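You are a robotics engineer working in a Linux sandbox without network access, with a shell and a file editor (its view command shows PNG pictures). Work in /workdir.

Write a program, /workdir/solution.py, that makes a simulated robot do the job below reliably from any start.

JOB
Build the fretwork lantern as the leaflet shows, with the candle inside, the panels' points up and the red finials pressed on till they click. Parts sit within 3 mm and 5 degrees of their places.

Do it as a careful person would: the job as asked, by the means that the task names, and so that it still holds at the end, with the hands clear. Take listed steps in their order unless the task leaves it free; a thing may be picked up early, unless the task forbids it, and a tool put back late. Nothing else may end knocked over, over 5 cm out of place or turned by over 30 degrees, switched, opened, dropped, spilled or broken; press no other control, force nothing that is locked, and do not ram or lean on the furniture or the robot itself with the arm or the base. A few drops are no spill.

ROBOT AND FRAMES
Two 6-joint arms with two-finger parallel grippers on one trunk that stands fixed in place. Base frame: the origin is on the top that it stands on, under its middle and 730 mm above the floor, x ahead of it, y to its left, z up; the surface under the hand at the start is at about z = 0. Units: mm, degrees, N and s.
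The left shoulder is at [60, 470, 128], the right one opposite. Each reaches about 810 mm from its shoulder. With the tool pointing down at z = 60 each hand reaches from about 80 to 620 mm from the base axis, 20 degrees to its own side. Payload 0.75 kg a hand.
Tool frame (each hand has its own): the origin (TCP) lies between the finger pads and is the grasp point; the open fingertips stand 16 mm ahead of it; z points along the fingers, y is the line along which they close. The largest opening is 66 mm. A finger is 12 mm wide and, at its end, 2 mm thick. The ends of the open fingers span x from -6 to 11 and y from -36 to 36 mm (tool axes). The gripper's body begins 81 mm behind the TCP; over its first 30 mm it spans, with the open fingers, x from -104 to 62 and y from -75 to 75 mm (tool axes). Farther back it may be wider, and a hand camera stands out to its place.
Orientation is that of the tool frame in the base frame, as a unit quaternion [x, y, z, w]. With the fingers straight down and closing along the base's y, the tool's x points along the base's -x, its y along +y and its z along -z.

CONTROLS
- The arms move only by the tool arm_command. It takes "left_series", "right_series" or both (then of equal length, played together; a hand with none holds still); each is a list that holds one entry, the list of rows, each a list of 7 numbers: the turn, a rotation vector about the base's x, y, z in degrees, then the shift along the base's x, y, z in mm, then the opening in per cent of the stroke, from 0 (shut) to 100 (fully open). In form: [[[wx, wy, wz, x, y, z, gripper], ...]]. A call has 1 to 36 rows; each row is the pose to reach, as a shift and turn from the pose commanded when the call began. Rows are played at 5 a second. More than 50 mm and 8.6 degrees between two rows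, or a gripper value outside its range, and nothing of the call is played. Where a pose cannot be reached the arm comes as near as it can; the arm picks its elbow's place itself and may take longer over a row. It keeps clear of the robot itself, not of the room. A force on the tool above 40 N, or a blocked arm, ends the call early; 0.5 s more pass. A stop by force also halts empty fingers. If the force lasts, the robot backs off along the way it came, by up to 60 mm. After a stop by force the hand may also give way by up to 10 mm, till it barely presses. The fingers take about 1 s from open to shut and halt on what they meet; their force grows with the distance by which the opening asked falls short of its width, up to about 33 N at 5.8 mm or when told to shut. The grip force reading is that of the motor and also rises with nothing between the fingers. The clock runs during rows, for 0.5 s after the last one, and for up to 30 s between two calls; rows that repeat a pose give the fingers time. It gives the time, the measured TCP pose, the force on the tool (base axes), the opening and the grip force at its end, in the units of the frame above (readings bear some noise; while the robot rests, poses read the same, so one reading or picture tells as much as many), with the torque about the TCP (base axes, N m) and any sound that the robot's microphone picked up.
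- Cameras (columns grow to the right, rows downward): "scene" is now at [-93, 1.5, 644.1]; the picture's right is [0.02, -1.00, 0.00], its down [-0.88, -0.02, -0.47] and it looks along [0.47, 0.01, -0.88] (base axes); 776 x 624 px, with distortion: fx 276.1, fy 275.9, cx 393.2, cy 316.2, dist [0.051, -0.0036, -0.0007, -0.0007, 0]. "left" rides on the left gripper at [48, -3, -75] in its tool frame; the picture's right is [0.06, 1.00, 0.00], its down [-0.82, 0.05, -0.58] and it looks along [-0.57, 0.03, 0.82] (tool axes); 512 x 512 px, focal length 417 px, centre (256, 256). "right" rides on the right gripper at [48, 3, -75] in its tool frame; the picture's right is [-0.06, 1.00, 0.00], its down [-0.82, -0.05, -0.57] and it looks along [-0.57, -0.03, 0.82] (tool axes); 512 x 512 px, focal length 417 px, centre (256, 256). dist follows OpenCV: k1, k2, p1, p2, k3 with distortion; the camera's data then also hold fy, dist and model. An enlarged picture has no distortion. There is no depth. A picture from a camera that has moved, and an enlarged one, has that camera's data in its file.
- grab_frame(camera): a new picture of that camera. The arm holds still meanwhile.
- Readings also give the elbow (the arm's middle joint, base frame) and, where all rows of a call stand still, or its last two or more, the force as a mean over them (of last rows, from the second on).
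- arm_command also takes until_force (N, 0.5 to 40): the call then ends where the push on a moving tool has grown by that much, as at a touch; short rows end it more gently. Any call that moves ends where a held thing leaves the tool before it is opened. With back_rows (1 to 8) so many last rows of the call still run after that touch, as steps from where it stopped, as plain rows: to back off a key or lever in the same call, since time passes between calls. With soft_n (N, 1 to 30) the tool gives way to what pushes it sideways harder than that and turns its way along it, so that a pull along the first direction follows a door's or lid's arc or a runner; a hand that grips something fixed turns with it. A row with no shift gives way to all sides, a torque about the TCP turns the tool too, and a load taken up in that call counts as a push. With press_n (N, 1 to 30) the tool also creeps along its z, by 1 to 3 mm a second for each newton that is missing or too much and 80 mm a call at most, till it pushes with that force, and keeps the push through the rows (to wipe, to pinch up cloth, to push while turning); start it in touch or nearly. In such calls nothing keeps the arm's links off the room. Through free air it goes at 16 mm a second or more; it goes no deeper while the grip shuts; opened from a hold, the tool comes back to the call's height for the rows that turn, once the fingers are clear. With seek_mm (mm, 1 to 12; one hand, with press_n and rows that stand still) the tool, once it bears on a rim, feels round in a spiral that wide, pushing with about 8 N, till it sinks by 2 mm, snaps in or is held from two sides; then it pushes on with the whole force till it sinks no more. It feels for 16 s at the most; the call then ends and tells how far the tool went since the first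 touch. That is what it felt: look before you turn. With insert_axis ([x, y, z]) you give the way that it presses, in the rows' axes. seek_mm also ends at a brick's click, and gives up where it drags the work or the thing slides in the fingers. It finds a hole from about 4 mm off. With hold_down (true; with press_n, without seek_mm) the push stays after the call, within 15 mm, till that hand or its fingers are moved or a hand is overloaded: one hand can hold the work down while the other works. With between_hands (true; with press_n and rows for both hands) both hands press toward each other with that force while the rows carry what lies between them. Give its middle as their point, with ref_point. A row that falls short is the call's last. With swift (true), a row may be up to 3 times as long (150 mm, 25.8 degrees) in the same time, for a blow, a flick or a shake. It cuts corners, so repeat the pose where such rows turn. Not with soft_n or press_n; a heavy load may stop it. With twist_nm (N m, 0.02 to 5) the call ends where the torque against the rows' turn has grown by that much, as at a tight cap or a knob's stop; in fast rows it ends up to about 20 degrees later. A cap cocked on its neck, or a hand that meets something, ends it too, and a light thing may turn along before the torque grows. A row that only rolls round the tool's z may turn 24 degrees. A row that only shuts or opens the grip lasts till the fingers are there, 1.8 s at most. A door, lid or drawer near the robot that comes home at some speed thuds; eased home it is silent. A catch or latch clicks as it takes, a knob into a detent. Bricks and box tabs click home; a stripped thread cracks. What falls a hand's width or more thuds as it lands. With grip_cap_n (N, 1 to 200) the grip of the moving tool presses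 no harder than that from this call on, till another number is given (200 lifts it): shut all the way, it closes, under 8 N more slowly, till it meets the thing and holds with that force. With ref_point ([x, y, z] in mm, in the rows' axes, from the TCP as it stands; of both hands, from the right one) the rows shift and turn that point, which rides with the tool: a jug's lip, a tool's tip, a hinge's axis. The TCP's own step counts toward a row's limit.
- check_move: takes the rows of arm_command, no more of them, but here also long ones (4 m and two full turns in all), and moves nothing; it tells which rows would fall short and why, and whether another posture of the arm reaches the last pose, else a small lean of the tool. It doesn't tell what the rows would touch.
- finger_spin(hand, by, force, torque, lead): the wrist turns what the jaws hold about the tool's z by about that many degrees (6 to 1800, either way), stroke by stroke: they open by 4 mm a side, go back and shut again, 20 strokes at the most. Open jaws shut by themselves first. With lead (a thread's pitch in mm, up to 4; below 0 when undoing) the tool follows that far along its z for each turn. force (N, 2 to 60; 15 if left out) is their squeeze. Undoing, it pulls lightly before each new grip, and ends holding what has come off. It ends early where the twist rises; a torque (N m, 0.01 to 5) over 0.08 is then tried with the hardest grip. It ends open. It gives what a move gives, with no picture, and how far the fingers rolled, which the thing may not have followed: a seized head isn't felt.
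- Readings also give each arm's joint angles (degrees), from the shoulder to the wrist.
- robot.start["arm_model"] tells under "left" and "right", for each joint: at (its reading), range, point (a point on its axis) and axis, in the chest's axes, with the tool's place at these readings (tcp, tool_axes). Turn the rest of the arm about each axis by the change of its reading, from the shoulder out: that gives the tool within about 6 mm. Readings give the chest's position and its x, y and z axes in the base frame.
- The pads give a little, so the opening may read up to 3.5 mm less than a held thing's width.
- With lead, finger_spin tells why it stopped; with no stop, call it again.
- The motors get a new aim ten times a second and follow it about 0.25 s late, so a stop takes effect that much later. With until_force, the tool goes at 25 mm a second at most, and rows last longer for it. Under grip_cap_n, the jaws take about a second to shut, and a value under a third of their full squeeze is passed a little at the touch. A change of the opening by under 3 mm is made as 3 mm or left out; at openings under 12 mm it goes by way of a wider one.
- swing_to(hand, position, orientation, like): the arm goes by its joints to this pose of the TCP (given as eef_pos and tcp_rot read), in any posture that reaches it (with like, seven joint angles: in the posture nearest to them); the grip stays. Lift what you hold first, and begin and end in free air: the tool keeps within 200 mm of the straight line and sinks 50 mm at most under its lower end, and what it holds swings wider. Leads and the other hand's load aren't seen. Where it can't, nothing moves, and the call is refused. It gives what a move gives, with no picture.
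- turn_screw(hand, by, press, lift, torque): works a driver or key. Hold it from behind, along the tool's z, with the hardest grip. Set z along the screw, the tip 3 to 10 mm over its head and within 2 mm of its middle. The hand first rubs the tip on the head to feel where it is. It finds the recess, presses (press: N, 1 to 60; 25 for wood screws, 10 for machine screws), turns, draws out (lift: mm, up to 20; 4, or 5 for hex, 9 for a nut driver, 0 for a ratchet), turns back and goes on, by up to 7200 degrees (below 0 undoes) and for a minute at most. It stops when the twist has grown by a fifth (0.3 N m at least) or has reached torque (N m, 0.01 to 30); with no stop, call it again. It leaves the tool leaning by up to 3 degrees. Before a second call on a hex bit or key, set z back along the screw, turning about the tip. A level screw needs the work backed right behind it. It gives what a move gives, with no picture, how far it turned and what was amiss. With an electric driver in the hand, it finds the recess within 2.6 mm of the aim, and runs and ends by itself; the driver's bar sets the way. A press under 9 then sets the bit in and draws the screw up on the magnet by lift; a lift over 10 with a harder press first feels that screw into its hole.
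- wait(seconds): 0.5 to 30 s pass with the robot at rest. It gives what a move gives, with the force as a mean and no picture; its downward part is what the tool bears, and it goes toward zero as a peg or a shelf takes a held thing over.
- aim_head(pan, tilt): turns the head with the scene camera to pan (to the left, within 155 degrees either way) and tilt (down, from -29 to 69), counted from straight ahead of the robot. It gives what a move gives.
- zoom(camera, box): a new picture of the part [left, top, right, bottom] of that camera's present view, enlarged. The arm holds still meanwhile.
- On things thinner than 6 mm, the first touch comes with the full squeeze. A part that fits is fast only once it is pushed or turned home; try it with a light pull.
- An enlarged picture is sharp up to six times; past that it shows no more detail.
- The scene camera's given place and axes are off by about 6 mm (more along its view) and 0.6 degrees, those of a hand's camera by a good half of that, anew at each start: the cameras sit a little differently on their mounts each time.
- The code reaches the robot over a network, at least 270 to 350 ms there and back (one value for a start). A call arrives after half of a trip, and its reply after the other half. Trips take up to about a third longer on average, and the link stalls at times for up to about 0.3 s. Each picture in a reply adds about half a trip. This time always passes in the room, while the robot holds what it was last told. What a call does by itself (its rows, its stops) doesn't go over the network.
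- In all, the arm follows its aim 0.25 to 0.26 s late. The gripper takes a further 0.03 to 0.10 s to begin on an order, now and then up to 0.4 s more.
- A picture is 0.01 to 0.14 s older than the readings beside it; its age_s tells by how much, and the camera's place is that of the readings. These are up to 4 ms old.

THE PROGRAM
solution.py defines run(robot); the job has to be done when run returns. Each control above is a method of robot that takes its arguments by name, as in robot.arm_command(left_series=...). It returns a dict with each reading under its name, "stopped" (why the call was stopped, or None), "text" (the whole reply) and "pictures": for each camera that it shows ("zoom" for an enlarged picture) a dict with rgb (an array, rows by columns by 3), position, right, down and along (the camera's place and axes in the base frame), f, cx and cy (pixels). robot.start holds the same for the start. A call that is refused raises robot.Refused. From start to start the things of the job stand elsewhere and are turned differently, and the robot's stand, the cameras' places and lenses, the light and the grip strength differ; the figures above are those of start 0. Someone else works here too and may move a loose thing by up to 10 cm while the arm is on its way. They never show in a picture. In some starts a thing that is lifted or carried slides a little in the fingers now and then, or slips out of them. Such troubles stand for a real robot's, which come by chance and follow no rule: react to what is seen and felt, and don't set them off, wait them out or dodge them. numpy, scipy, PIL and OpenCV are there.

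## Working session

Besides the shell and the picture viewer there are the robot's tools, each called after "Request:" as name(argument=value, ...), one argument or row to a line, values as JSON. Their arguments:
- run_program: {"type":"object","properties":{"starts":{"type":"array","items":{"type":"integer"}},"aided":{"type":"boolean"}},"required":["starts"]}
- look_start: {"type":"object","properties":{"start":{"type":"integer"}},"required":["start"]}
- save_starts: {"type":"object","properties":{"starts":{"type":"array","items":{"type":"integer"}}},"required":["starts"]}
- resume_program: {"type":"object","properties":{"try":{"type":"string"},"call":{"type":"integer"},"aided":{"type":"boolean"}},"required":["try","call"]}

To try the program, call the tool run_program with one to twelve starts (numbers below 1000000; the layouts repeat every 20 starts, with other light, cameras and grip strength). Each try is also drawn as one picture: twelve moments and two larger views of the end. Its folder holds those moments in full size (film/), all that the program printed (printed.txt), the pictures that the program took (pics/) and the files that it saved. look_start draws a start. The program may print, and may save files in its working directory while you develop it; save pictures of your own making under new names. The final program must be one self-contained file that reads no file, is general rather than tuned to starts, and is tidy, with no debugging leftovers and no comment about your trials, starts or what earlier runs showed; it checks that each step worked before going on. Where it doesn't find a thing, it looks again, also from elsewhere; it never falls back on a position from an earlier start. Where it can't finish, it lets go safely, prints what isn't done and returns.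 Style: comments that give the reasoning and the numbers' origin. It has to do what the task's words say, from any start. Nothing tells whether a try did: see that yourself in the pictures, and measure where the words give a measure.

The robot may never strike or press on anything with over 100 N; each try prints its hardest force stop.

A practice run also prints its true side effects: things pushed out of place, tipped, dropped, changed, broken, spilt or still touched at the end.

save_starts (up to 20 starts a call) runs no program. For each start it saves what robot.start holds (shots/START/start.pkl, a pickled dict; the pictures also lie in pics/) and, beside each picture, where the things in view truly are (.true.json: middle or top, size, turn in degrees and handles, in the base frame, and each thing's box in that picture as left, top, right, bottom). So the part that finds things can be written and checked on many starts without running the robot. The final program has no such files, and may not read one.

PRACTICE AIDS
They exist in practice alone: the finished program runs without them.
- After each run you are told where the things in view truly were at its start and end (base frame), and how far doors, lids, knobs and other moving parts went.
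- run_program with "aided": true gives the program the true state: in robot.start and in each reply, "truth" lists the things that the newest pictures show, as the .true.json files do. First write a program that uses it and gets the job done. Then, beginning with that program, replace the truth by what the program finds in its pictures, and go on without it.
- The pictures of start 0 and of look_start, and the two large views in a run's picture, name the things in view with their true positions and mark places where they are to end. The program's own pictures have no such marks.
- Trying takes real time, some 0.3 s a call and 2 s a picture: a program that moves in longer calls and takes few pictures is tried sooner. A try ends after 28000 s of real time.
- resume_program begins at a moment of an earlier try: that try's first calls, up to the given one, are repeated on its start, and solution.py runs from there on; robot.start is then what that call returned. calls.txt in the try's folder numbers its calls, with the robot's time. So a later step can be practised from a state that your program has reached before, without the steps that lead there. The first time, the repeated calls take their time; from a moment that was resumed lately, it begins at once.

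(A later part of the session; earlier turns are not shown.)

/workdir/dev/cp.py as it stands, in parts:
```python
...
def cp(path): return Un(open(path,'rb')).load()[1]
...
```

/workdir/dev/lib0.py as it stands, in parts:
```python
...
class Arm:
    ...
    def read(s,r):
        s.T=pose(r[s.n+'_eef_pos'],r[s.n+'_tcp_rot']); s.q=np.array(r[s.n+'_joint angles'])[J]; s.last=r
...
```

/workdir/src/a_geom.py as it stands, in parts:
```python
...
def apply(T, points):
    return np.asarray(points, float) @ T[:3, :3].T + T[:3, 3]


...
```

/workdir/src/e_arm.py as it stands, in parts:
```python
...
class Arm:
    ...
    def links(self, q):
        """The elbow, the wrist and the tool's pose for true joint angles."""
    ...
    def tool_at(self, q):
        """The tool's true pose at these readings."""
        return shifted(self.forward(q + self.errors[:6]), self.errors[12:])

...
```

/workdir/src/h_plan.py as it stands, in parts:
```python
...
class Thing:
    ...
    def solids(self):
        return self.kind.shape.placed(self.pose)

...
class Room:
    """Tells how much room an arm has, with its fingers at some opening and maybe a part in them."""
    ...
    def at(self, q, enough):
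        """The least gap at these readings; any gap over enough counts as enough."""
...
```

```bash
cd /workdir && cat src/h_plan.py
```

```text
# ----------------------------------------------------------------------------
# Planning: which arm takes a part and how, and by what way it gets there.
# ----------------------------------------------------------------------------
class Thing:
    """A part of the kit. Once built in, it moves with the foot: seat is its pose in the foot's frame,
    and place is what that should be. home is where it was last taken from.
    It is done once it has been seen in its place, or has clicked there.
    tried are the arms and grasps with which it has been gone for where it is.
    Unless it is sure, it may rest otherwise than it seems to."""

    def __init__(self, kind, pose, rest, sure=True):
        self.kind, self.pose, self.rest, self.sure = kind, pose, rest, sure
        self.seat = self.place = self.home = None
        self.done, self.tried = False, []

    def solids(self):
        return self.kind.shape.placed(self.pose)

    @property
    def tumbled(self):
        return tilt_of(self.pose) > 10


BACK_OFF = 45.0         # the hand looks at a part from this far back, and leaves it that way
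SWEEP = np.array([8.0, 9.0, 7.5, 3.5, 4.5, 2.0])        # mm that the hand sweeps for a degree of each joint, at most
FINGER_POINTS = np.vstack([piece.surface(step) for piece, step in zip(FINGER, (4.0, 8.0))])
BODY_POINTS = np.vstack([piece.surface(11.0) for piece in HAND_BODY])
# The head's mast, which leans back, and the arms' own bases with their plates.
STAND = [(Solid(np.vstack([ring(46, 0), ring(34, 60), ring(25, 450, (-110, 0))])), frame())] + [
    (Solid(np.vstack([ring(r, z) for r, z in profile])), frame([60, y, 0]))
    for y in (470, -470) for profile in (((118, 0), (118, 14)), ((80, 0), (80, 80), (60, 170)))]


class Room:
    """Tells how much room an arm has, with its fingers at some opening and maybe a part in them."""

    def __init__(self, arm, solids, opening, load=None, hold=None):
        self.arm = arm
        self.planes = [np.c_[s.planes[:, :3] @ T[:3, :3].T, s.planes[:, 3] - s.planes[:, :3] @ T[:3, :3].T @ T[:3, 3]]
                       for s, T in solids]
        corners = [apply(T, s.corners) for s, T in solids]
        self.low, self.high = np.array([c.min(axis=0) for c in corners]), np.array([c.max(axis=0) for c in corners])
        finger = FINGER_POINTS + (0, opening / 2, 0)
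        self.points = np.vstack([finger, finger * (1, -1, 1), BODY_POINTS])
        # The fingertips are known best; farther up the hand, up to 6 mm are kept in reserve.
        self.reserve = np.clip((10 - self.points[:, 2]) / 15, 0, 6)
        if load is not None:
            self.points = np.vstack([self.points, apply(hold, load.cloud)])
            self.reserve = np.r_[self.reserve, np.zeros(len(load.cloud))]
        self.reserve = np.r_[self.reserve, np.full(8, 45.0)]        # the forearm's half thickness

    def at(self, q, enough):
        """The least gap at these readings; any gap over enough counts as enough."""
        elbow, wrist, tool = self.arm.links(q + self.arm.errors[:6])
        points = np.vstack([apply(tool, self.points), np.linspace(wrist, 0.6 * elbow + 0.4 * wrist, 8)])
        points += self.arm.errors[12:]
        gap = min(enough, (points[:, 2] - self.reserve).min())
        low, high = points - (self.reserve + enough)[:, None], points + (self.reserve + enough)[:, None]
        for k in np.flatnonzero(((self.low < high.max(axis=0)) & (self.high > low.min(axis=0))).all(axis=1)):
            near = ((low < self.high[k]) & (high > self.low[k])).all(axis=1)
            if near.any():
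                planes = self.planes[k]
                gap = min(gap, ((points[near] @ planes[:, :3].T + planes[:, 3]).max(axis=1) - self.reserve[near]).min())
        return gap

    def along(self, T, way, margin):
        """The least gap, up to 8 mm, as the tool moves from T by way; below zero where that takes a joint
        within margin of its limit."""
        path = self.arm.readings(np.array([shifted(T, way * t) for t in np.linspace(1, 0, 2 + int(norm(way) / 12))]))
        return min(self.at(q, 8.0) for q in path) if self.arm.allows(path, margin).all() else -99.0

    def way_out(self, q, margin, give):
        """Joint angles from q to where the arm has margin to spare: straight up, or else back along the fingers,
        as nearly as the joints allow. A tight gap may shrink by give on the way."""
        T, least = self.arm.tool_at(q), min(self.at(q, margin), 3.0) - give
        for way in (UP, -T[:3, 2], unit(UP + unit(self.arm.shoulder - T[:3, 3]))):
            path = [q]
            for far in range(10, 300, 10):
                gap = self.at(path[-1], margin)
                if gap >= margin:
                    return path
                path.append(np.clip(self.arm.readings(shifted(T, far * way)), Arm.LOW - 1, Arm.HIGH + 1))
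                if gap < least or not np.abs(path[-1] - path[-2]).max() < 7:        # too long for a row, or too far
                    break
        return None

    def is_clear(self, a, b, margin):
        steps = int(np.abs(b - a) @ SWEEP / max(margin, 12)) + 2
        order = sorted(np.linspace(0, 1, steps + 1)[1:-1], key=lambda t: abs(t - 0.5) * 7 % 1)
        return all(self.at(a + (b - a) * t, margin) >= 0.9 * margin for t in order)

    def vias(self, a, b, margin):
        """Postures to pass on the way from a to b: the shortest way through a web of random ones."""
        if self.is_clear(a, b, margin):
            return [a, b]
        drawn = a + (b - a) * RANDOM.uniform(-0.1, 1.1, (120, 1)).clip(0, 1)
        drawn += RANDOM.normal(size=(120, 6)) * (9, 10, 12, 0, 10, 0)
        drawn[:, 1] -= RANDOM.uniform(0, 18, 120)       # the shoulder lifts the hand over things
        drawn = np.clip(drawn, Arm.LOW + 1, Arm.HIGH - 1)
        nodes = np.array([a, b] + [q for q in drawn if self.at(q, margin + 5) >= margin + 5])
        cost = lengths((nodes[:, None] - nodes[None]) * SWEEP) + 60.0
        checked = set()
        for _ in range(250):
            distance, before = dijkstra(cost, indices=1, return_predecessors=True)
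            if not np.isfinite(distance[0]):
                break
            way = [0]
            while way[-1] != 1:
                way.append(before[way[-1]])
            for i, j in zip(way, way[1:]):
                if (i, j) not in checked and not self.is_clear(nodes[i], nodes[j], margin):
                    cost[i, j] = cost[j, i] = np.inf
                    break
                checked.add((i, j))
            else:
                return list(nodes[way])
        return None

    def route(self, q):
        """Rows of joint angles from where the arm is to q: up, across and down, with as much room as can be had."""
        for margin, give in ((24.0, 1.0), (14.0, 1.0), (7.0, 1.0), (7.0, 6.0)):
            up, down = self.way_out(self.arm.q, margin, give), self.way_out(q, margin, 1.0)
            vias = self.vias(up[-1], down[-1], margin) if up and down else None
            if vias:
                across = [row for a, b in zip(vias, vias[1:]) for row in self.arm.between(a, b, pace=1.4 * margin + 2)]
                return up[1:] + across + down[-2::-1]
        raise Trouble(f"the {self.arm.name} arm has no free way there")


def strain(arm, poses, rise, margin=2.0):
    """A price on tool poses near the joints' limits, where the arm is stretched or clumsy, at the pose itself
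    and rise above it. Poses with the palm within 190 mm of the arm's own base are often refused."""
    prices = []
    for T in (poses, shifted(poses, rise * UP)):
        q = arm.readings(T)
        waist, _, elbow, roll, bend, spin = np.moveaxis(q, -1, 0)
        palm = lengths(T[..., :3, 3] - 80 * T[..., :3, 2] - (arm.shoulder - 28 * UP))
        # Each term is how far a comfortable value is passed, over what costs one.
        over = [(waist - 68) / 5.5, (48 - elbow) / 13, (abs(roll) - 80) / 24.5, (30 - bend) / 12, (bend - 112) / 11,
                (abs(spin) - 140) / 17.5, (195 - palm) / 12]
        price = (np.maximum(over, 0) ** 2).sum(axis=0)
        possible = arm.allows(q, margin) & ((T[..., 2, 2] < -0.45) | (T[..., 2, 3] > 65))     # else the table is met
        prices.append(np.where(possible, price + (roll / 150) ** 2 + (spin / 250) ** 2, np.inf))
    return np.maximum(*prices)


def grasps(holds):
    """The tool's poses in a part's frame, each with its price.
    A leaning fingertip is raised so that its corner goes no lower."""
    for point, bearing, lean, price, *roll in holds:
        R, a = pointing(bearing, lean, *roll), np.radians(lean)
        yield frame(np.add(point, (4.0 * abs(np.cos(a)) + 5.5 * abs(np.sin(a))) * UP) - R @ PAD, R), price


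def steep_holds(kind):
    """Further holds, from the side and from below, for a part that has tumbled: all in which the fingers miss it."""
    finger = FINGER_POINTS + (0, kind.width / 2 + 1.5, 0)
    both = np.vstack([finger, finger * (1, -1, 1)])
    holds = [((0, 0, kind.waist - 5.5), bearing, lean, 0.0) for bearing in sorted({hold[1] for hold in kind.holds})
             for lean in range(-165, 181, 15) if kind.waist and not -60 < lean < 60]
    if kind is FINIAL:          # about as long as it is thick, it can also be pinched from end to end
        holds.append(((0, 0, FINIAL_HEIGHT / 2 - 4.0), 0, 0, 2.0, 90))
    return [hold for hold, (grasp, _) in zip(holds, grasps(holds))
            if all(solid.distance(apply(inv(T) @ grasp, both)).min() > 0 for solid, T in kind.shape.solids)]


def turned(kind, poses):
    """For each pose, all those in which the part looks the same."""
    return np.array(poses)[:, None] @ np.array([frame(R=rot_z(a)) for a in kind.turns])


def handling(arms, kind, poses, rise, margin=2.0):
    """The price of having a part at each of these poses, for every arm and grasp, whatever stands round it.
    The prices at both ends of a move add up to the move's."""
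    poses = turned(kind, poses)
    return np.array([strain(arm, poses @ grasp, rise, margin).min(axis=1) + price / 2
                     for arm in arms for grasp, price in grasps(kind.holds)]).T


def best_station(room, kind, poses, grasp, rise, limit=np.inf, tight=False):
    """Of a part's poses, the one at which this grasp comes cheapest, and its price. The hand must be free there,
    and to move along its fingers and straight up by rise; coming near to what is under its tips costs nothing.
    A plan keeps some margin. A tight one uses that up, as when the part is already held, or can't be had otherwise."""
    poses = turned(kind, poses).reshape(-1, 4, 4)
    least, margin = (-3.0, 0.0) if tight else (0.3, 2.0)
    prices, best = strain(room.arm, poses @ grasp, rise, margin), (limit, None)
    for k in np.argsort(prices):
        if prices[k] >= best[0]:
            break
        gap = room.at(room.arm.readings(poses[k] @ grasp), 8.0)
        if gap > least:
            T = shifted(poses[k] @ grasp, 5 * UP)
            gap = min(room.along(T, -BACK_OFF * T[:3, 2], margin / 2), room.along(T, (rise - 5) * UP, margin / 2))
        if gap > least and prices[k] + (8.0 - gap) / 3 < best[0]:
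            best = (prices[k] + (8.0 - gap) / 3, poses[k])
    return best


class Plan:
    """Which arm takes a thing, which turn of it is counted from, the tool's pose in that frame, and where it goes."""

    def __init__(self, thing, arm, turn, grasp, goal, cost):
        self.thing, self.arm, self.turn, self.grasp, self.goal, self.cost = thing, arm, turn, grasp, goal, cost


def make_plan(arms, solids, thing, lift, goals, rise, holds=None, tight=False):
    """The cheapest way to take a thing, lift it, and lower it from rise to one of goals; None if there is none."""
    kind, best = thing.kind, Plan(thing, None, None, None, None, 99.0)
    rooms = [Room(arm, solids, kind.opening) for arm in arms]
    # A camera's error may put a thing a few millimetres into the table.
    start = shifted(thing.pose, max(-apply(thing.pose, kind.cloud)[:, 2].min(), 0) * UP)
    for (grasp, price), room in itertools.product(grasps(holds or kind.holds), rooms):
        price += 2.0 * sum(arm is room.arm and np.allclose(grasp, other) for arm, other in thing.tried)
        here, source = best_station(room, kind, [start], grasp, lift, best.cost - price, tight)
        if source is not None:
            there, goal = best_station(room, kind, goals, grasp, rise, best.cost - price - here)
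            if goal is not None:
                best = Plan(thing, room.arm, inv(start) @ source, grasp, goal, price + here + there)
    return best if best.arm else None
```

```bash
cd /workdir && dev/lg 060 2004 334 366 all 2>/dev/null | cut -c1-330 | head -80; cat dev/lg | head -30
```

```text
334 868 seen 0.71 [0.6 -2.9 -1.27 -0.8 -0.03 4.17]
336 873 settle [0.74 0.12 0.97] [0.2 -0.15 0.04] [-0.07 -0.25 0.02 -0.13 0.01 -0.01]
337 875 settle [0.1 0.31 0.6 ] [0.08 -0.06 -0.04] [0.01 -0.12 -0.02 -0.03 0.01 0.09]
340 879 SLID 0.73 [0. 1.35 0.66 1.42 -44.88 0.96]
340 879 hold [-0.33 1.35 -0.48 0.5 -44.85 -0.55] 23.2
341 886 ! arm_command stopped in row 24 (right hand): the force on the tool passed its limit at 57 N (the readings are from after the stop); the commanded pose is now the measured one ['stopped in row
341 886 TROUBLE the right arm was stopped: stopped in row 24 (right hand): the force on the tool passed its limit at 57 N (the readings are from after the stop); the commanded pose is now the measured
350 889 lantern 1.0 249 [0.15 -0.11 0.02 0. -0.01 0.01]
350 889 gone roof [346.7, -156.6, 10.4, 0.1, -0.1, -0.1] 0.35422343324250677 192
353 908 ARRIVED [2.8 -2.32 -4.01 -0.44 0.02 -0.3 ]
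354 916 ! arm_command stopped in row 31 (right hand): the force on the tool passed its limit at 59 N (the readings are from after the stop); the commanded pose is now the measured one ['stopped in row
354 916 TROUBLE the right arm was stopped: stopped in row 31 (right hand): the force on the tool passed its limit at 59 N (the readings are from after the stop); the commanded pose is now the measured
363 918 lantern 1.0 249 [0.15 -0.11 0.02 0. -0.01 0.01]
363 918 found roof 0 [345.7, -154.2, 10.6, 0.2, -0.0, 1.2]
365 932 ! arm_command stopped in row 18 (right hand): the force on the tool passed its limit at 54 N (the readings are from after the stop); the commanded pose is now the measured one ['stopped in row
365 932 TROUBLE the right arm was stopped: stopped in row 18 (right hand): the force on the tool passed its limit at 54 N (the readings are from after the stop); the commanded pose is now the measured
#!/bin/bash
# lg RUN START from to [all]: log lines between call numbers
f=/workdir/runs/$1_start$2/log.txt
awk -v a=${3:-0} -v b=${4:-99999} '$1>=a && $1<=b' $f | { if [ -z "$5" ]; then grep -v "settle\|guides\|found\|checkpoint"; else cat; fi; } | sed -E 's/ +/ /g; s/\[ /[/g' | cut -c1-200
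```

```bash
cd /workdir && cat src/e_arm.py; ls runs/060_start2004/pics | tail -50 | tr '\n' ' '
```

```text
# ----------------------------------------------------------------------------
# An arm. Its joints read up to five degrees off and stick within a dead band, so every move
# is worked out in joint angles, corrected for both, and only then turned into rows.
# ----------------------------------------------------------------------------
class Trouble(Exception):
    """A step that didn't work out, in words."""


class Deadlock(Trouble):
    """A trouble that further tries would only make worse."""


def wedge(*levels):
    """A body through the cross-sections (z, x from, x to, y from, y to)."""
    return Solid([(x, y, z) for z, x0, x1, y0, y1 in levels for x in (x0, x1) for y in (y0, y1)])


# The hand in its tool frame, measured in pictures from the other hand's camera. A finger's y counts from its face.
FINGER = [wedge((16.3, -2, 9.3, -0.3, 2.6), (-37, -23, 19.5, 2.5, 27)),
          wedge((-37, -23, 19.5, 2.5, 27), (-52, -29, 29, 3.5, 29), (-80, -20, 20, 4.5, 29))]
HAND_BODY = [box((-20, 20), (-76, 76), (-99, -74)),         # the rail
             box((-39, 20), (-28, 28), (-116, -84)),        # its motor
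             wedge((-72, 52, 53, -9, 9), (-85, 20, 62, -9, 9), (-95, 20, 50, -9, 9)),       # the camera
             box((-120, -36), (-24, 24), (-144, -92)),      # a bracket on the other side
             box((-39, 30), (-36, 36), (-228, -116))]       # the wrist
PAD = np.array([3.5, 0.0, 12.0])        # where the fingers press on what they hold
TIP = np.array([3.5, 0.0, 16.3])        # the middle of the shut fingers' end


def fingers(tool, opening):
    return [(piece, tool @ np.diag([1.0, side, 1, 1]) @ frame([0, opening / 2, 0]))
            for side in (1, -1) for piece in FINGER]


class Arm:
    # Link lengths and the upper arm's crank (mm, degrees), fitted to the readings.
    UPPER, CRANK, FORE, HAND = 305.85, 11.21, 300.0, 199.7
    # Joint ranges with a margin. The waist is refused beyond -55 and 76 degrees ("would meet the
    # robot's body"), and the wrist is kept bent, away from the posture where two of its axes line up.
    LOW = np.array([-50.0, -95.0, 24.0, -150.0, 12.0, -170.0])
    HIGH = np.array([75.0, 68.0, 165.0, 150.0, 123.0, 170.0])
    STIFFNESS = np.array([1.0, 3.3, 2.3, 0.3, 0.65, 0.2])       # N m a degree, from the readings under load
    STROKE = 66.0

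    def __init__(self, robot, name):
        self.robot, self.name = robot, name
        self.side = 1 if name == "right" else -1
        self.shoulder = np.array([60.0, -470.0 * self.side, 128.1])
        self.errors = np.zeros(15)      # of the joints' zeros, the camera's mount and the base's place
        self._read(robot.start)
        self.lens = View(robot.start["pictures"][name])
        self.mount = inv(self.forward(self.q)) @ self.lens.pose
        self.aim = self.q.copy()        # the joint angles last commanded
        self.aim_known = False
        self.asked = self.STROKE        # the opening last commanded
        self.snapped = False            # whether a snap has been heard
        self.load, self.hold = None, None       # the thing in the fingers, and its pose in the tool frame
        # A joint comes to rest at its aim, plus its droop, less its dead band in the way that it went.
        # Both are learnt on the move, from these typical values on.
        self.droop = np.array([0.0, 0.7, 0.6, 0.0, 0.0, 0.0])
        self.band = np.array([0.33, 0.62, 0.5, 0.16, 0.13, 0.33])
        self.doubt = np.array([np.diag([b, 0.25 * b]) ** 2 for b in self.band])

    # -- kinematics --
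    def links(self, q):
        """The elbow, the wrist and the tool's pose for true joint angles."""
        R = rot_z(self.side * q[0])
        elbow = self.shoulder + R @ rot_y(q[1] + self.CRANK)[:, 2] * self.UPPER
        R = R @ rot_y(q[1] + q[2])
        wrist = elbow + R[:, 2] * self.FORE
        R = R @ rot_z(self.side * q[3]) @ rot_y(q[4]) @ rot_z(self.side * q[5])
        return elbow, wrist, frame(wrist + R[:, 2] * self.HAND, R)

    def forward(self, q):
        return self.links(q)[2]

    def backward(self, T):
        """The true joint angles for a tool pose, or for many; not numbers where the arm is too short."""
        x, y, z = np.moveaxis(T[..., :3, 3] - self.HAND * T[..., :3, 2] - self.shoulder, -1, 0)
        bearing, slope, far = np.arctan2(y, x), np.arctan2(np.hypot(x, y), z), np.sqrt(x * x + y * y + z * z)
        with np.errstate(invalid="ignore"):
            upper = slope - np.arccos((self.UPPER ** 2 + far ** 2 - self.FORE ** 2) / (2 * self.UPPER * far))
            fore = slope + np.arccos((self.FORE ** 2 + far ** 2 - self.UPPER ** 2) / (2 * self.FORE * far))
        x, y, z = np.moveaxis(T[..., :3, :3], (-2, -1), (0, 1))         # the tool's axes, turned into the forearm's
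        x, y = np.cos(bearing) * x + np.sin(bearing) * y, np.cos(bearing) * y - np.sin(bearing) * x
        x, z = np.cos(fore) * x - np.sin(fore) * z, np.sin(fore) * x + np.cos(fore) * z
        q = [self.side * bearing, upper, fore - upper, self.side * np.arctan2(y[2], x[2]),
             np.arccos(np.clip(z[2], -1, 1)), self.side * np.arctan2(z[1], -z[0])]
        return np.degrees(np.stack(q, axis=-1)) + (0, -self.CRANK, self.CRANK, 0, 0, 0)

    def tool_at(self, q):
        """The tool's true pose at these readings."""
        return shifted(self.forward(q + self.errors[:6]), self.errors[12:])

    def camera_at(self, q, errors=None):
        errors = self.errors if errors is None else errors
        return shifted(self.forward(q + errors[:6]), errors[12:]) @ nudged(self.mount, errors[6:12])

    def readings(self, T):
        """The readings at which the tool truly is at T."""
        return self.backward(shifted(T, -self.errors[12:])) - self.errors[:6]

    def allows(self, q, margin):
        return ((q > self.LOW + margin) & (q < self.HIGH - margin)).all(axis=-1)

    def joints_for(self, T, margin=0.0):
        q = self.readings(T)
        return q if self.allows(q, margin) else None

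    @property
    def tool(self):
        return self.tool_at(self.q)

    @property
    def carried(self):
        """The pose of the thing in the fingers."""
        return self.tool @ self.hold

    @property
    def pressure(self):
        """How hard the tool bears down on something, in N."""
        return self.reply[self.name + "_wrist_force"][2]

    @property
    def by_mast(self):
        """Whether the tool is where the robot keeps it from rising, for the sake of its own body, as check_move tells.
        The way back along the fingers stays open."""
        return norm(self.tool[:2, 3]) < 110 and self.tool[2, 3] < 80

    def solids(self, q=None):
        """The hand and the forearm, as they are or at other readings."""
        q = self.q if q is None else q
        (elbow, wrist, _), tool = self.links(q + self.errors[:6]), self.tool_at(q)
        forearm = Solid([end + corner for end in (elbow, wrist) for corner in itertools.product((-40, 40), repeat=3)])
        return [(forearm, frame())] + [(piece, tool) for piece in HAND_BODY] + fingers(tool, self.opening)

    def load_solids(self):
        return self.load.kind.shape.placed(self.carried) if self.load else []

    def view_at(self, q):
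        """What the camera has in its picture at these readings."""
        self.lens.pose = self.camera_at(q)
        return self.lens

    def viewpoints(self, points, near, far):
        """Random postures from which the camera has one of the points in its picture, above the fingers."""
        poses = []
        for point in RANDOM.choice(points, 1200):
            R = pointing(RANDOM.uniform(-180, 180), RANDOM.uniform(-25, 45), RANDOM.uniform(-25, 25))
            sight = unit([RANDOM.uniform(-0.15, 0.15), -0.3, 1.0]) * RANDOM.uniform(near, far)
            poses.append(frame(point - R @ apply(self.mount, sight), R))
        q = self.readings(np.array(poses))
        return q[self.allows(q, 3.0)]

    # -- readings --
    def _read(self, reply):
        """The joints' readings are rounded to 0.1 degrees, which is a millimetre at the tool,
        so the three large joints are taken from the tool's position."""
        self.reply = reply
        q = np.delete(np.array(reply[self.name + "_joint angles"], float), 2)
        here = self.forward(q)[:3, 3]
        J = np.array([self.forward(q + 0.1 * step)[:3, 3] - here for step in np.eye(6)[:3]]).T / 0.1
        q[:3] += np.linalg.solve(J.T @ J + np.eye(3), J.T @ (reply[self.name + "_eef_pos"] - here))
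        self.q = q
        self.opening = reply[self.name + "_opening"]

    def look(self, point=None):
        """A picture from the hand's camera; given a point far off, an enlarged one of the 140 mm round it."""
        if point is None:
            view = View(self.robot.grab_frame(camera=self.name)["pictures"][self.name])
        else:
            whole = self.view_at(self.q)
            times = whole.size[0] / whole.f * norm(point - whole.eye) / 280
            view = enlarged(self.robot, self.name, whole, point, max(times, 1.2))
        view.q = self.q = self.backward(view.pose @ inv(self.mount))
        view.pose = self.camera_at(view.q)
        view.tool = self.tool_at(view.q)
        view.screens = fingers(view.tool, self.opening)
        return view

    # -- moves --
    def play(self, aims):
        """Commands these joint angles, one row each."""
        for first in range(0, len(aims), 36):
            part, start = np.array(aims[first:first + 36]), self.forward(self.aim)
            share = min(100 * self.asked / self.STROKE, 100.0)
            rows = [np.r_[np.roll(difference(self.forward(a), start), 3), share].tolist() for a in part]
            try:
                self._read(self.robot.arm_command(**{self.name + "_series": [rows]}))
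            except self.robot.Refused as refusal:
                self.lose_aim()
                raise Trouble(f"the {self.name} arm refused a move: {refusal}") from None
            self.aim = part[-1].copy()
            self.snapped |= "heard:" in self.reply["text"] and "snap" in self.reply["text"]
            if self.reply["stopped"] or "out of reach" in self.reply["text"]:
                self.lose_aim()
                raise Trouble(f"the {self.name} arm was stopped: {self.reply['stopped'] or 'out of reach'}")

    def lose_aim(self):
        """After a stop, the command lies somewhere near the arm."""
        self.aim, self.aim_known = self.q - self.droop, False

    def fix_aim(self):
        """Rows count from a command that can't be read; swing_to, in free air, sets it to a known pose."""
        if not self.aim_known:
            aim = np.clip(self.q - self.droop, self.LOW, self.HIGH)
            T = self.forward(aim)
            try:
                self._read(self.robot.swing_to(hand=self.name, position=T[:3, 3].tolist(),
                                               orientation=Rotation.from_matrix(T[:3, :3]).as_quat().tolist(),
                                               like=np.insert(aim, 2, 0).tolist()))
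                self.aim, self.aim_known = aim, not self.reply["stopped"]
            except self.robot.Refused:
                pass

    def follow(self, path, free=True):
        """Takes the joints through the readings in path, each aim a dead band ahead of its joint.
        After some rows of rest the aims drop back to the middle of the bands, where the joints don't creep.
        A free move touches nothing, so its end tells of droop and bands."""
        before, path = self.q, np.array(path)
        busy = np.abs(path - before).max(axis=0) > 0.1 * self.band
        way, aims = np.zeros(6), []
        for q, step in zip(path, np.diff(np.vstack([before, path]), axis=0)):
            way = np.where(busy & (np.abs(step) > 1e-4), np.sign(step), way)
            aims.append(q - self.droop + way * self.band)
        self.play(aims + aims[-1:] * 3 + [path[-1] - self.droop])
        if free:
            travel = min(np.abs(path[-1] - before).max() / 20, 1.0)
            for j in np.flatnonzero(way):       # a Kalman step for each joint that was sent somewhere
                P = self.doubt[j] + np.diag([0.03 + 0.6 * travel, 0.01 + 0.06 * travel]) ** 2 * self.band[j] ** 2
                H = np.array([1.0, -way[j]])
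                gain = P @ H / (H @ P @ H + 0.03 ** 2 + (0.12 * self.band[j]) ** 2)
                change = gain * (self.q[j] - path[-1, j])
                self.droop[j] += change[0]
                self.band[j] = np.clip(self.band[j] + change[1], 0.06, 1.2)
                self.doubt[j] = P - np.outer(gain, H @ P)

    def between(self, a, b, pace):
        """Joint angles from a to b, easing in and out, with at most pace mm a row."""
        poses = [self.forward(a + (b - a) * t) for t in np.linspace(0, 1, 9)]
        steps = np.array([difference(B, A) for A, B in zip(poses, poses[1:])])
        need = 8 * max(np.linalg.norm(steps[:, :3], axis=1).max() / pace,
                       np.linalg.norm(steps[:, 3:], axis=1).max() / 6.5)
        speed = np.r_[0.4, np.ones(max(int(np.ceil(need - 1)), 0)), 0.45, 0.15]
        return a + (b - a) * (np.cumsum(speed) / speed.sum())[:, None]

    def slide(self, T, pace, free=True):
        """Moves the tool along the straight line to T, at pace mm a row."""
        start = self.tool
        d = difference(T, start)
        n = int(max(1, np.ceil(norm(d[:3]) / pace), np.ceil(norm(d[3:]) / 5)))
        path = self.readings(np.array([nudged(start, d * k / n) for k in range(1, n + 1)]))
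        if not self.allows(path, -1.5).all():
            raise Trouble(f"the {self.name} arm can't reach that far")
        self.follow(path, free)

    def settle(self, T, point, within, tries):
        """Brings the tool to T in small steps, till the given point of it (tool frame) is that near."""
        for _ in range(tries):
            log('      settle', apply(self.tool, point) - apply(T, point), difference(self.tool, T)[3:], self.q - self.readings(T))  # dev
            if norm(apply(self.tool, point) - apply(T, point)) < within and norm(difference(self.tool, T)[3:]) < 0.6:
                return
            self.slide(T, pace=5.0)

    def bear(self, q, point, force):
        """Presses straight down with a point of the tool that touches something at the readings q.
        Each joint is aimed beyond by what it gives under that force; a plain aim below would make the tool skid."""
        heights = [apply(self.forward(q + 0.01 * step), point)[2] for step in np.vstack([np.zeros(6), np.eye(6)])]
        levers = np.degrees((np.array(heights[1:]) - heights[0]) / 0.01) / 1000       # m
        self.follow(np.linspace(self.aim + self.droop, q - force * levers / self.STIFFNESS, 5)[1:], free=False)

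    def draw_back(self, far):
        """Draws the tool back along its fingers, or as nearly so as the joints allow."""
        T = self.tool
        for way in (-T[:3, 2], unit(UP - T[:3, 2]), UP):
            if self.joints_for(shifted(T, far * way)) is not None:
                return self.slide(shifted(T, far * way), pace=8, free=False)

    def relax(self):
        """Takes the command back to where the arm is, so that it no longer presses."""
        self.play([self.q - self.droop] * 2)

    def grip(self, opening):
        self.asked = opening
        self.relax()
412_scene.json 412_scene.png 413_zoom.json 413_zoom.png 414_zoom.json 414_zoom.png 415_zoom.json 415_zoom.png 416_zoom.json 416_zoom.png 417_zoom.json 417_zoom.png 418_zoom.json 418_zoom.png 421_right.json 421_right.png 425_scene.json 425_scene.png 426_zoom.json 426_zoom.png 427_zoom.json 427_zoom.png 428_zoom.json 428_zoom.png 429_zoom.json 429_zoom.png 430_zoom.json 430_zoom.png 431_zoom.json 431_zoom.png 436_scene.json 436_scene.png 437_zoom.json 437_zoom.png 438_zoom.json 438_zoom.png 439_zoom.json 439_zoom.png 440_zoom.json 440_zoom.png 441_zoom.json 441_zoom.png 442_zoom.json 442_zoom.png 445_right.json 445_right.png 447_right.json 447_right.png 451_right.json 451_right.png 
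```

```bash
cd /workdir && ls runs/060_start2004/ | head -40; grep -n "" runs/060_start2004/plays.txt | sed -n 1,3p | cut -c1-400; grep -E "^(338|339|340|341|353|354|364|365) " runs/060_start2004/plays.txt | cut -c1-700; sed -n 338,343p runs/060_start2004/calls.txt | cut -c1-250; cat dev/t_tumble.py
```

```text
calls.txt
cp_find_foot0.pkl
cp_find_kit0.pkl
cp_place_foot0.pkl
cp_through0.pkl
film
film.png
fit
fits.txt
log.txt
ov13.pkl
ov148.pkl
ov190.pkl
ov273.pkl
ov330.pkl
ov350.pkl
ov363.pkl
ov374.pkl
ov387.pkl
ov398.pkl
ov59.pkl
pics
plays.txt
printed.txt
solution.py
1:4 -1 11.889 -31.523 111.887 0.0 98.336 11.889 11.472 -31.307 112.011 0.1 98.6 11.3 0.9 0.0 -0.5 0.04 0.0 -0.02
2:6 1 11.889 -31.523 111.887 0.0 98.336 11.889 12.51 -31.2 112.482 -0.2 98.3 12.4 0.0 0.2 1.2 0.0 0.03 0.0
3:14 -1 50.649 28.277 57.929 22.896 97.353 20.683 50.718 29.109 58.559 22.8 97.6 20.7 -1.5 1.7 -0.4 0.01 -0.03 0.04
338 1 72.896 8.026 129.282 36.132 55.309 48.856 73.006 8.412 129.782 36.1 55.4 48.7 -0.7 -1.4 0.0 -0.02 0.01 0.04
339 1 72.929 6.162 128.653 35.281 57.45 50.47 72.983 6.882 128.86 34.9 57.7 50.4 0.8 -1.1 -1.4 0.05 -0.04 -0.01
341 1 43.354 17.789 126.091 62.832 71.809 35.356 43.431 18.169 126.631 62.8 71.8 35.2 -0.8 -0.8 4.6 -0.52 -0.95 -0.24
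354 1 57.938 22.634 121.653 56.124 93.323 28.34 57.738 23.37 122.03 55.8 93.1 28.4 1.1 -0.9 3.3 -0.01 -0.33 -0.05
365 1 57.796 22.53 121.871 56.324 93.323 28.54 57.595 23.266 122.249 56.0 93.1 28.6 0.5 -0.1 1.9 -0.05 -0.25 -0.08
338 876.2 s arm_command
339 878.6 s arm_command
340 879.0 s grab_frame
341 886.1 s arm_command
342 887.4 s arm_command
343 888.6 s arm_command
def run(robot):
    job=begin(robot,Job)
    rng=np.random.default_rng(int(abs(robot.start['left_eef_pos'][0]*10)))
    for step in (job.find_foot, job.find_kit, job.place_foot): job.insist(step)
    def move(f,poses):
        holds=f.kind.holds+steep_holds(f.kind)
        for _ in range(4):
            if not f.sure: job.examine(f)
            plan=job.plan(f,poses,12,holds) or job.plan(f,poses,12,holds,True)
            if not plan: log('NO INJECTION PLAN'); return False
            log('INJECT',f.kind.name,plan.arm.name,round(plan.cost,1),round(180-tilt_of(plan.grasp)),plan.grasp[:3,1].round(1),brief(plan.goal),plan.goal[:3,2].round(2))
            if job.take(plan,12):
                job.set_down(plan.arm,plan.goal); return True
    def through(kind,pos):
        goals, rise = [shifted(job.foot.pose @ kind.seats[0], kind.proud * UP)], job.rise(kind) - kind.proud
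        things=[min(job.needed(kind),key=lambda t:norm(t.pose[:2,3]-pos[0]))]
        arm=job.busy or job.fetch(things,goals,rise)
        goal=job.station(arm,goals,rise)
        job.go(arm, arm.joints_for(shifted(goal, (rise+15) * UP) @ inv(arm.hold)))
        job.see_load(arm,[arm.look()],0.5); log('ARRIVED',difference(arm.carried,shifted(goal,(rise+15)*UP)))
        job.put_back(arm)
    try:
        for kind in (FINIAL,CUP,FINIAL):
            try:
                f=job.loose(kind)[rng.integers(len(job.loose(kind)))]
                goals=[job.foot.pose@kind.seats[0]]
                side,head=job.tipped_poses(f,goals,30,[90,180])
                if not move(f,side): continue
                if kind is CUP:
                    for _ in range(3):
                        if move(f,head): break
                        if not move(f,side[rng.permutation(len(side))[:12]]): break
                else:
                    T=[frame([x,y,0],rot_z(a))@kind.tipped(90) for x,y,a in ((60,-170,90),(67,-178,128),(41,-170,-86),(47,118,-56),(85,-230,129),(36,-176,-125),(48,-161,50),(33,-236,72),(58,-114,-90))]
                    T=[t for t in T if job.gaps(t[None,:3,3],job.solids(but=[f]))[0]>45]
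                    for k in rng.permutation(len(T))[:4]:
                        if move(f,[T[k]]): break
            except Trouble as e:
                log('INJECTION TROUBLE',e); job.recover()
                if job.busy: job.put_back(job.busy)
            pos=[f.pose[:2,3].copy()]
            if f in job.things: job.forget(f)
            job.use(None); job.locate(); log('RIGHTING')
            log('RESULT',job.insist(through,kind,pos))
    finally:
        job.finish(); log('END cpu',time.process_time())
```

```bash
cd /workdir && cat dev/cp.py; cat > /tmp/a1.py <<'E'
exec(open('/workdir/dev/cp.py').read())
job=cp('/workdir/runs/060_start2004/cp_through0.pkl')
arm=job.arms[1]
print(arm.errors.round(2))
for q in ([43.431,18.169,126.631,62.8,71.8,35.2],[57.738,23.37,122.03,55.8,93.1,28.4],[72.98,6.88,128.86,34.9,57.7,50.4]):
    q=np.array(q); T=arm.tool_at(q); e,w,t=arm.links(q+arm.errors[:6])
    print('tool',T[:3,3].round(0),'z',T[:3,2].round(2),'x',T[:3,0].round(2),'y',T[:3,1].round(2),'wrist',w.round(0),'elbow',e.round(0))
    room=Room(arm,job.solids(),23.)
    pts=apply(T,room.points); k=np.argmin(pts[:,2]); print(' lowest',pts[k].round(0),room.points[k].round(0),'gap',room.at(q,40))
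E
python3 /tmp/a1.py
```

```text
exec(open('/workdir/dev/load.py').read())
def brief(T): return np.r_[T[:3,3],yaw_of(T)].round().astype(int).tolist()
def log(*a): print(*a)
class Un(pickle.Unpickler):
    def persistent_load(s,i):
        K={k.name:k for k in KIT}
        return None if i=='robot' else (K[i[0]].rests+K[i[0]].leanings)[i[1]] if isinstance(i,tuple) else globals()[i[1:]] if i[0]=='#' else K[i]
    def find_class(s,m,n):
        return globals()[n] if n in globals() and isinstance(globals()[n],type) and m not in('numpy','builtins') and not m.startswith('numpy') else super().find_class(m,n)
def cp(path): return Un(open(path,'rb')).load()[1]
def pic(R,n):
    a=cv2.imread(R+'fit/%04d.jpg'%n); s=lambda im:cv2.resize(im,(32,32),interpolation=cv2.INTER_AREA).astype(float)
    fs=sorted(glob.glob(R+'pics/*.png')); fs=[f for f in fs if n-20<int(f.split('/')[-1].split('_')[0])<n*1.4+20]
    return min(fs,key=lambda f:np.abs(s(cv2.imread(f))-s(a)).mean())
[ 0.27  0.31 -0.11 -1.79  1.72  0.04 -1.87  2.11  0.85 -0.05  0.19 -0.02  1.46  1.31 -0.09]
tool [ 148. -154.   48.] z [-0.74  0.46 -0.5 ] x [-0.43  0.26  0.87] y [0.52 0.85 0.  ] wrist [ 294. -246.  148.] elbow [ 170. -365.  394.]
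 lowest [ 254. -248.  -10.] [-120.  -24.  -92.] gap -15.839001833545089
tool [  51. -181.   79.] z [-0.96 -0.02 -0.26] x [-0.26 -0.    0.97] y [-0.02  1.   -0.  ] wrist [ 242. -178.  131.] elbow [ 153. -322.  379.]
 lowest [ 171. -155.  -13.] [-120.   24.  -92.] gap -18.728480756717516
tool [  50. -181.   29.] z [-0.5  -0.02 -0.87] x [-0.87 -0.02  0.5 ] y [-0.03  1.   -0.01] wrist [ 148. -178.  203.] elbow [  88. -378.  418.]
 lowest [  43. -167.   14.] [-2. 14. 16.] gap -2.324919209816102
```

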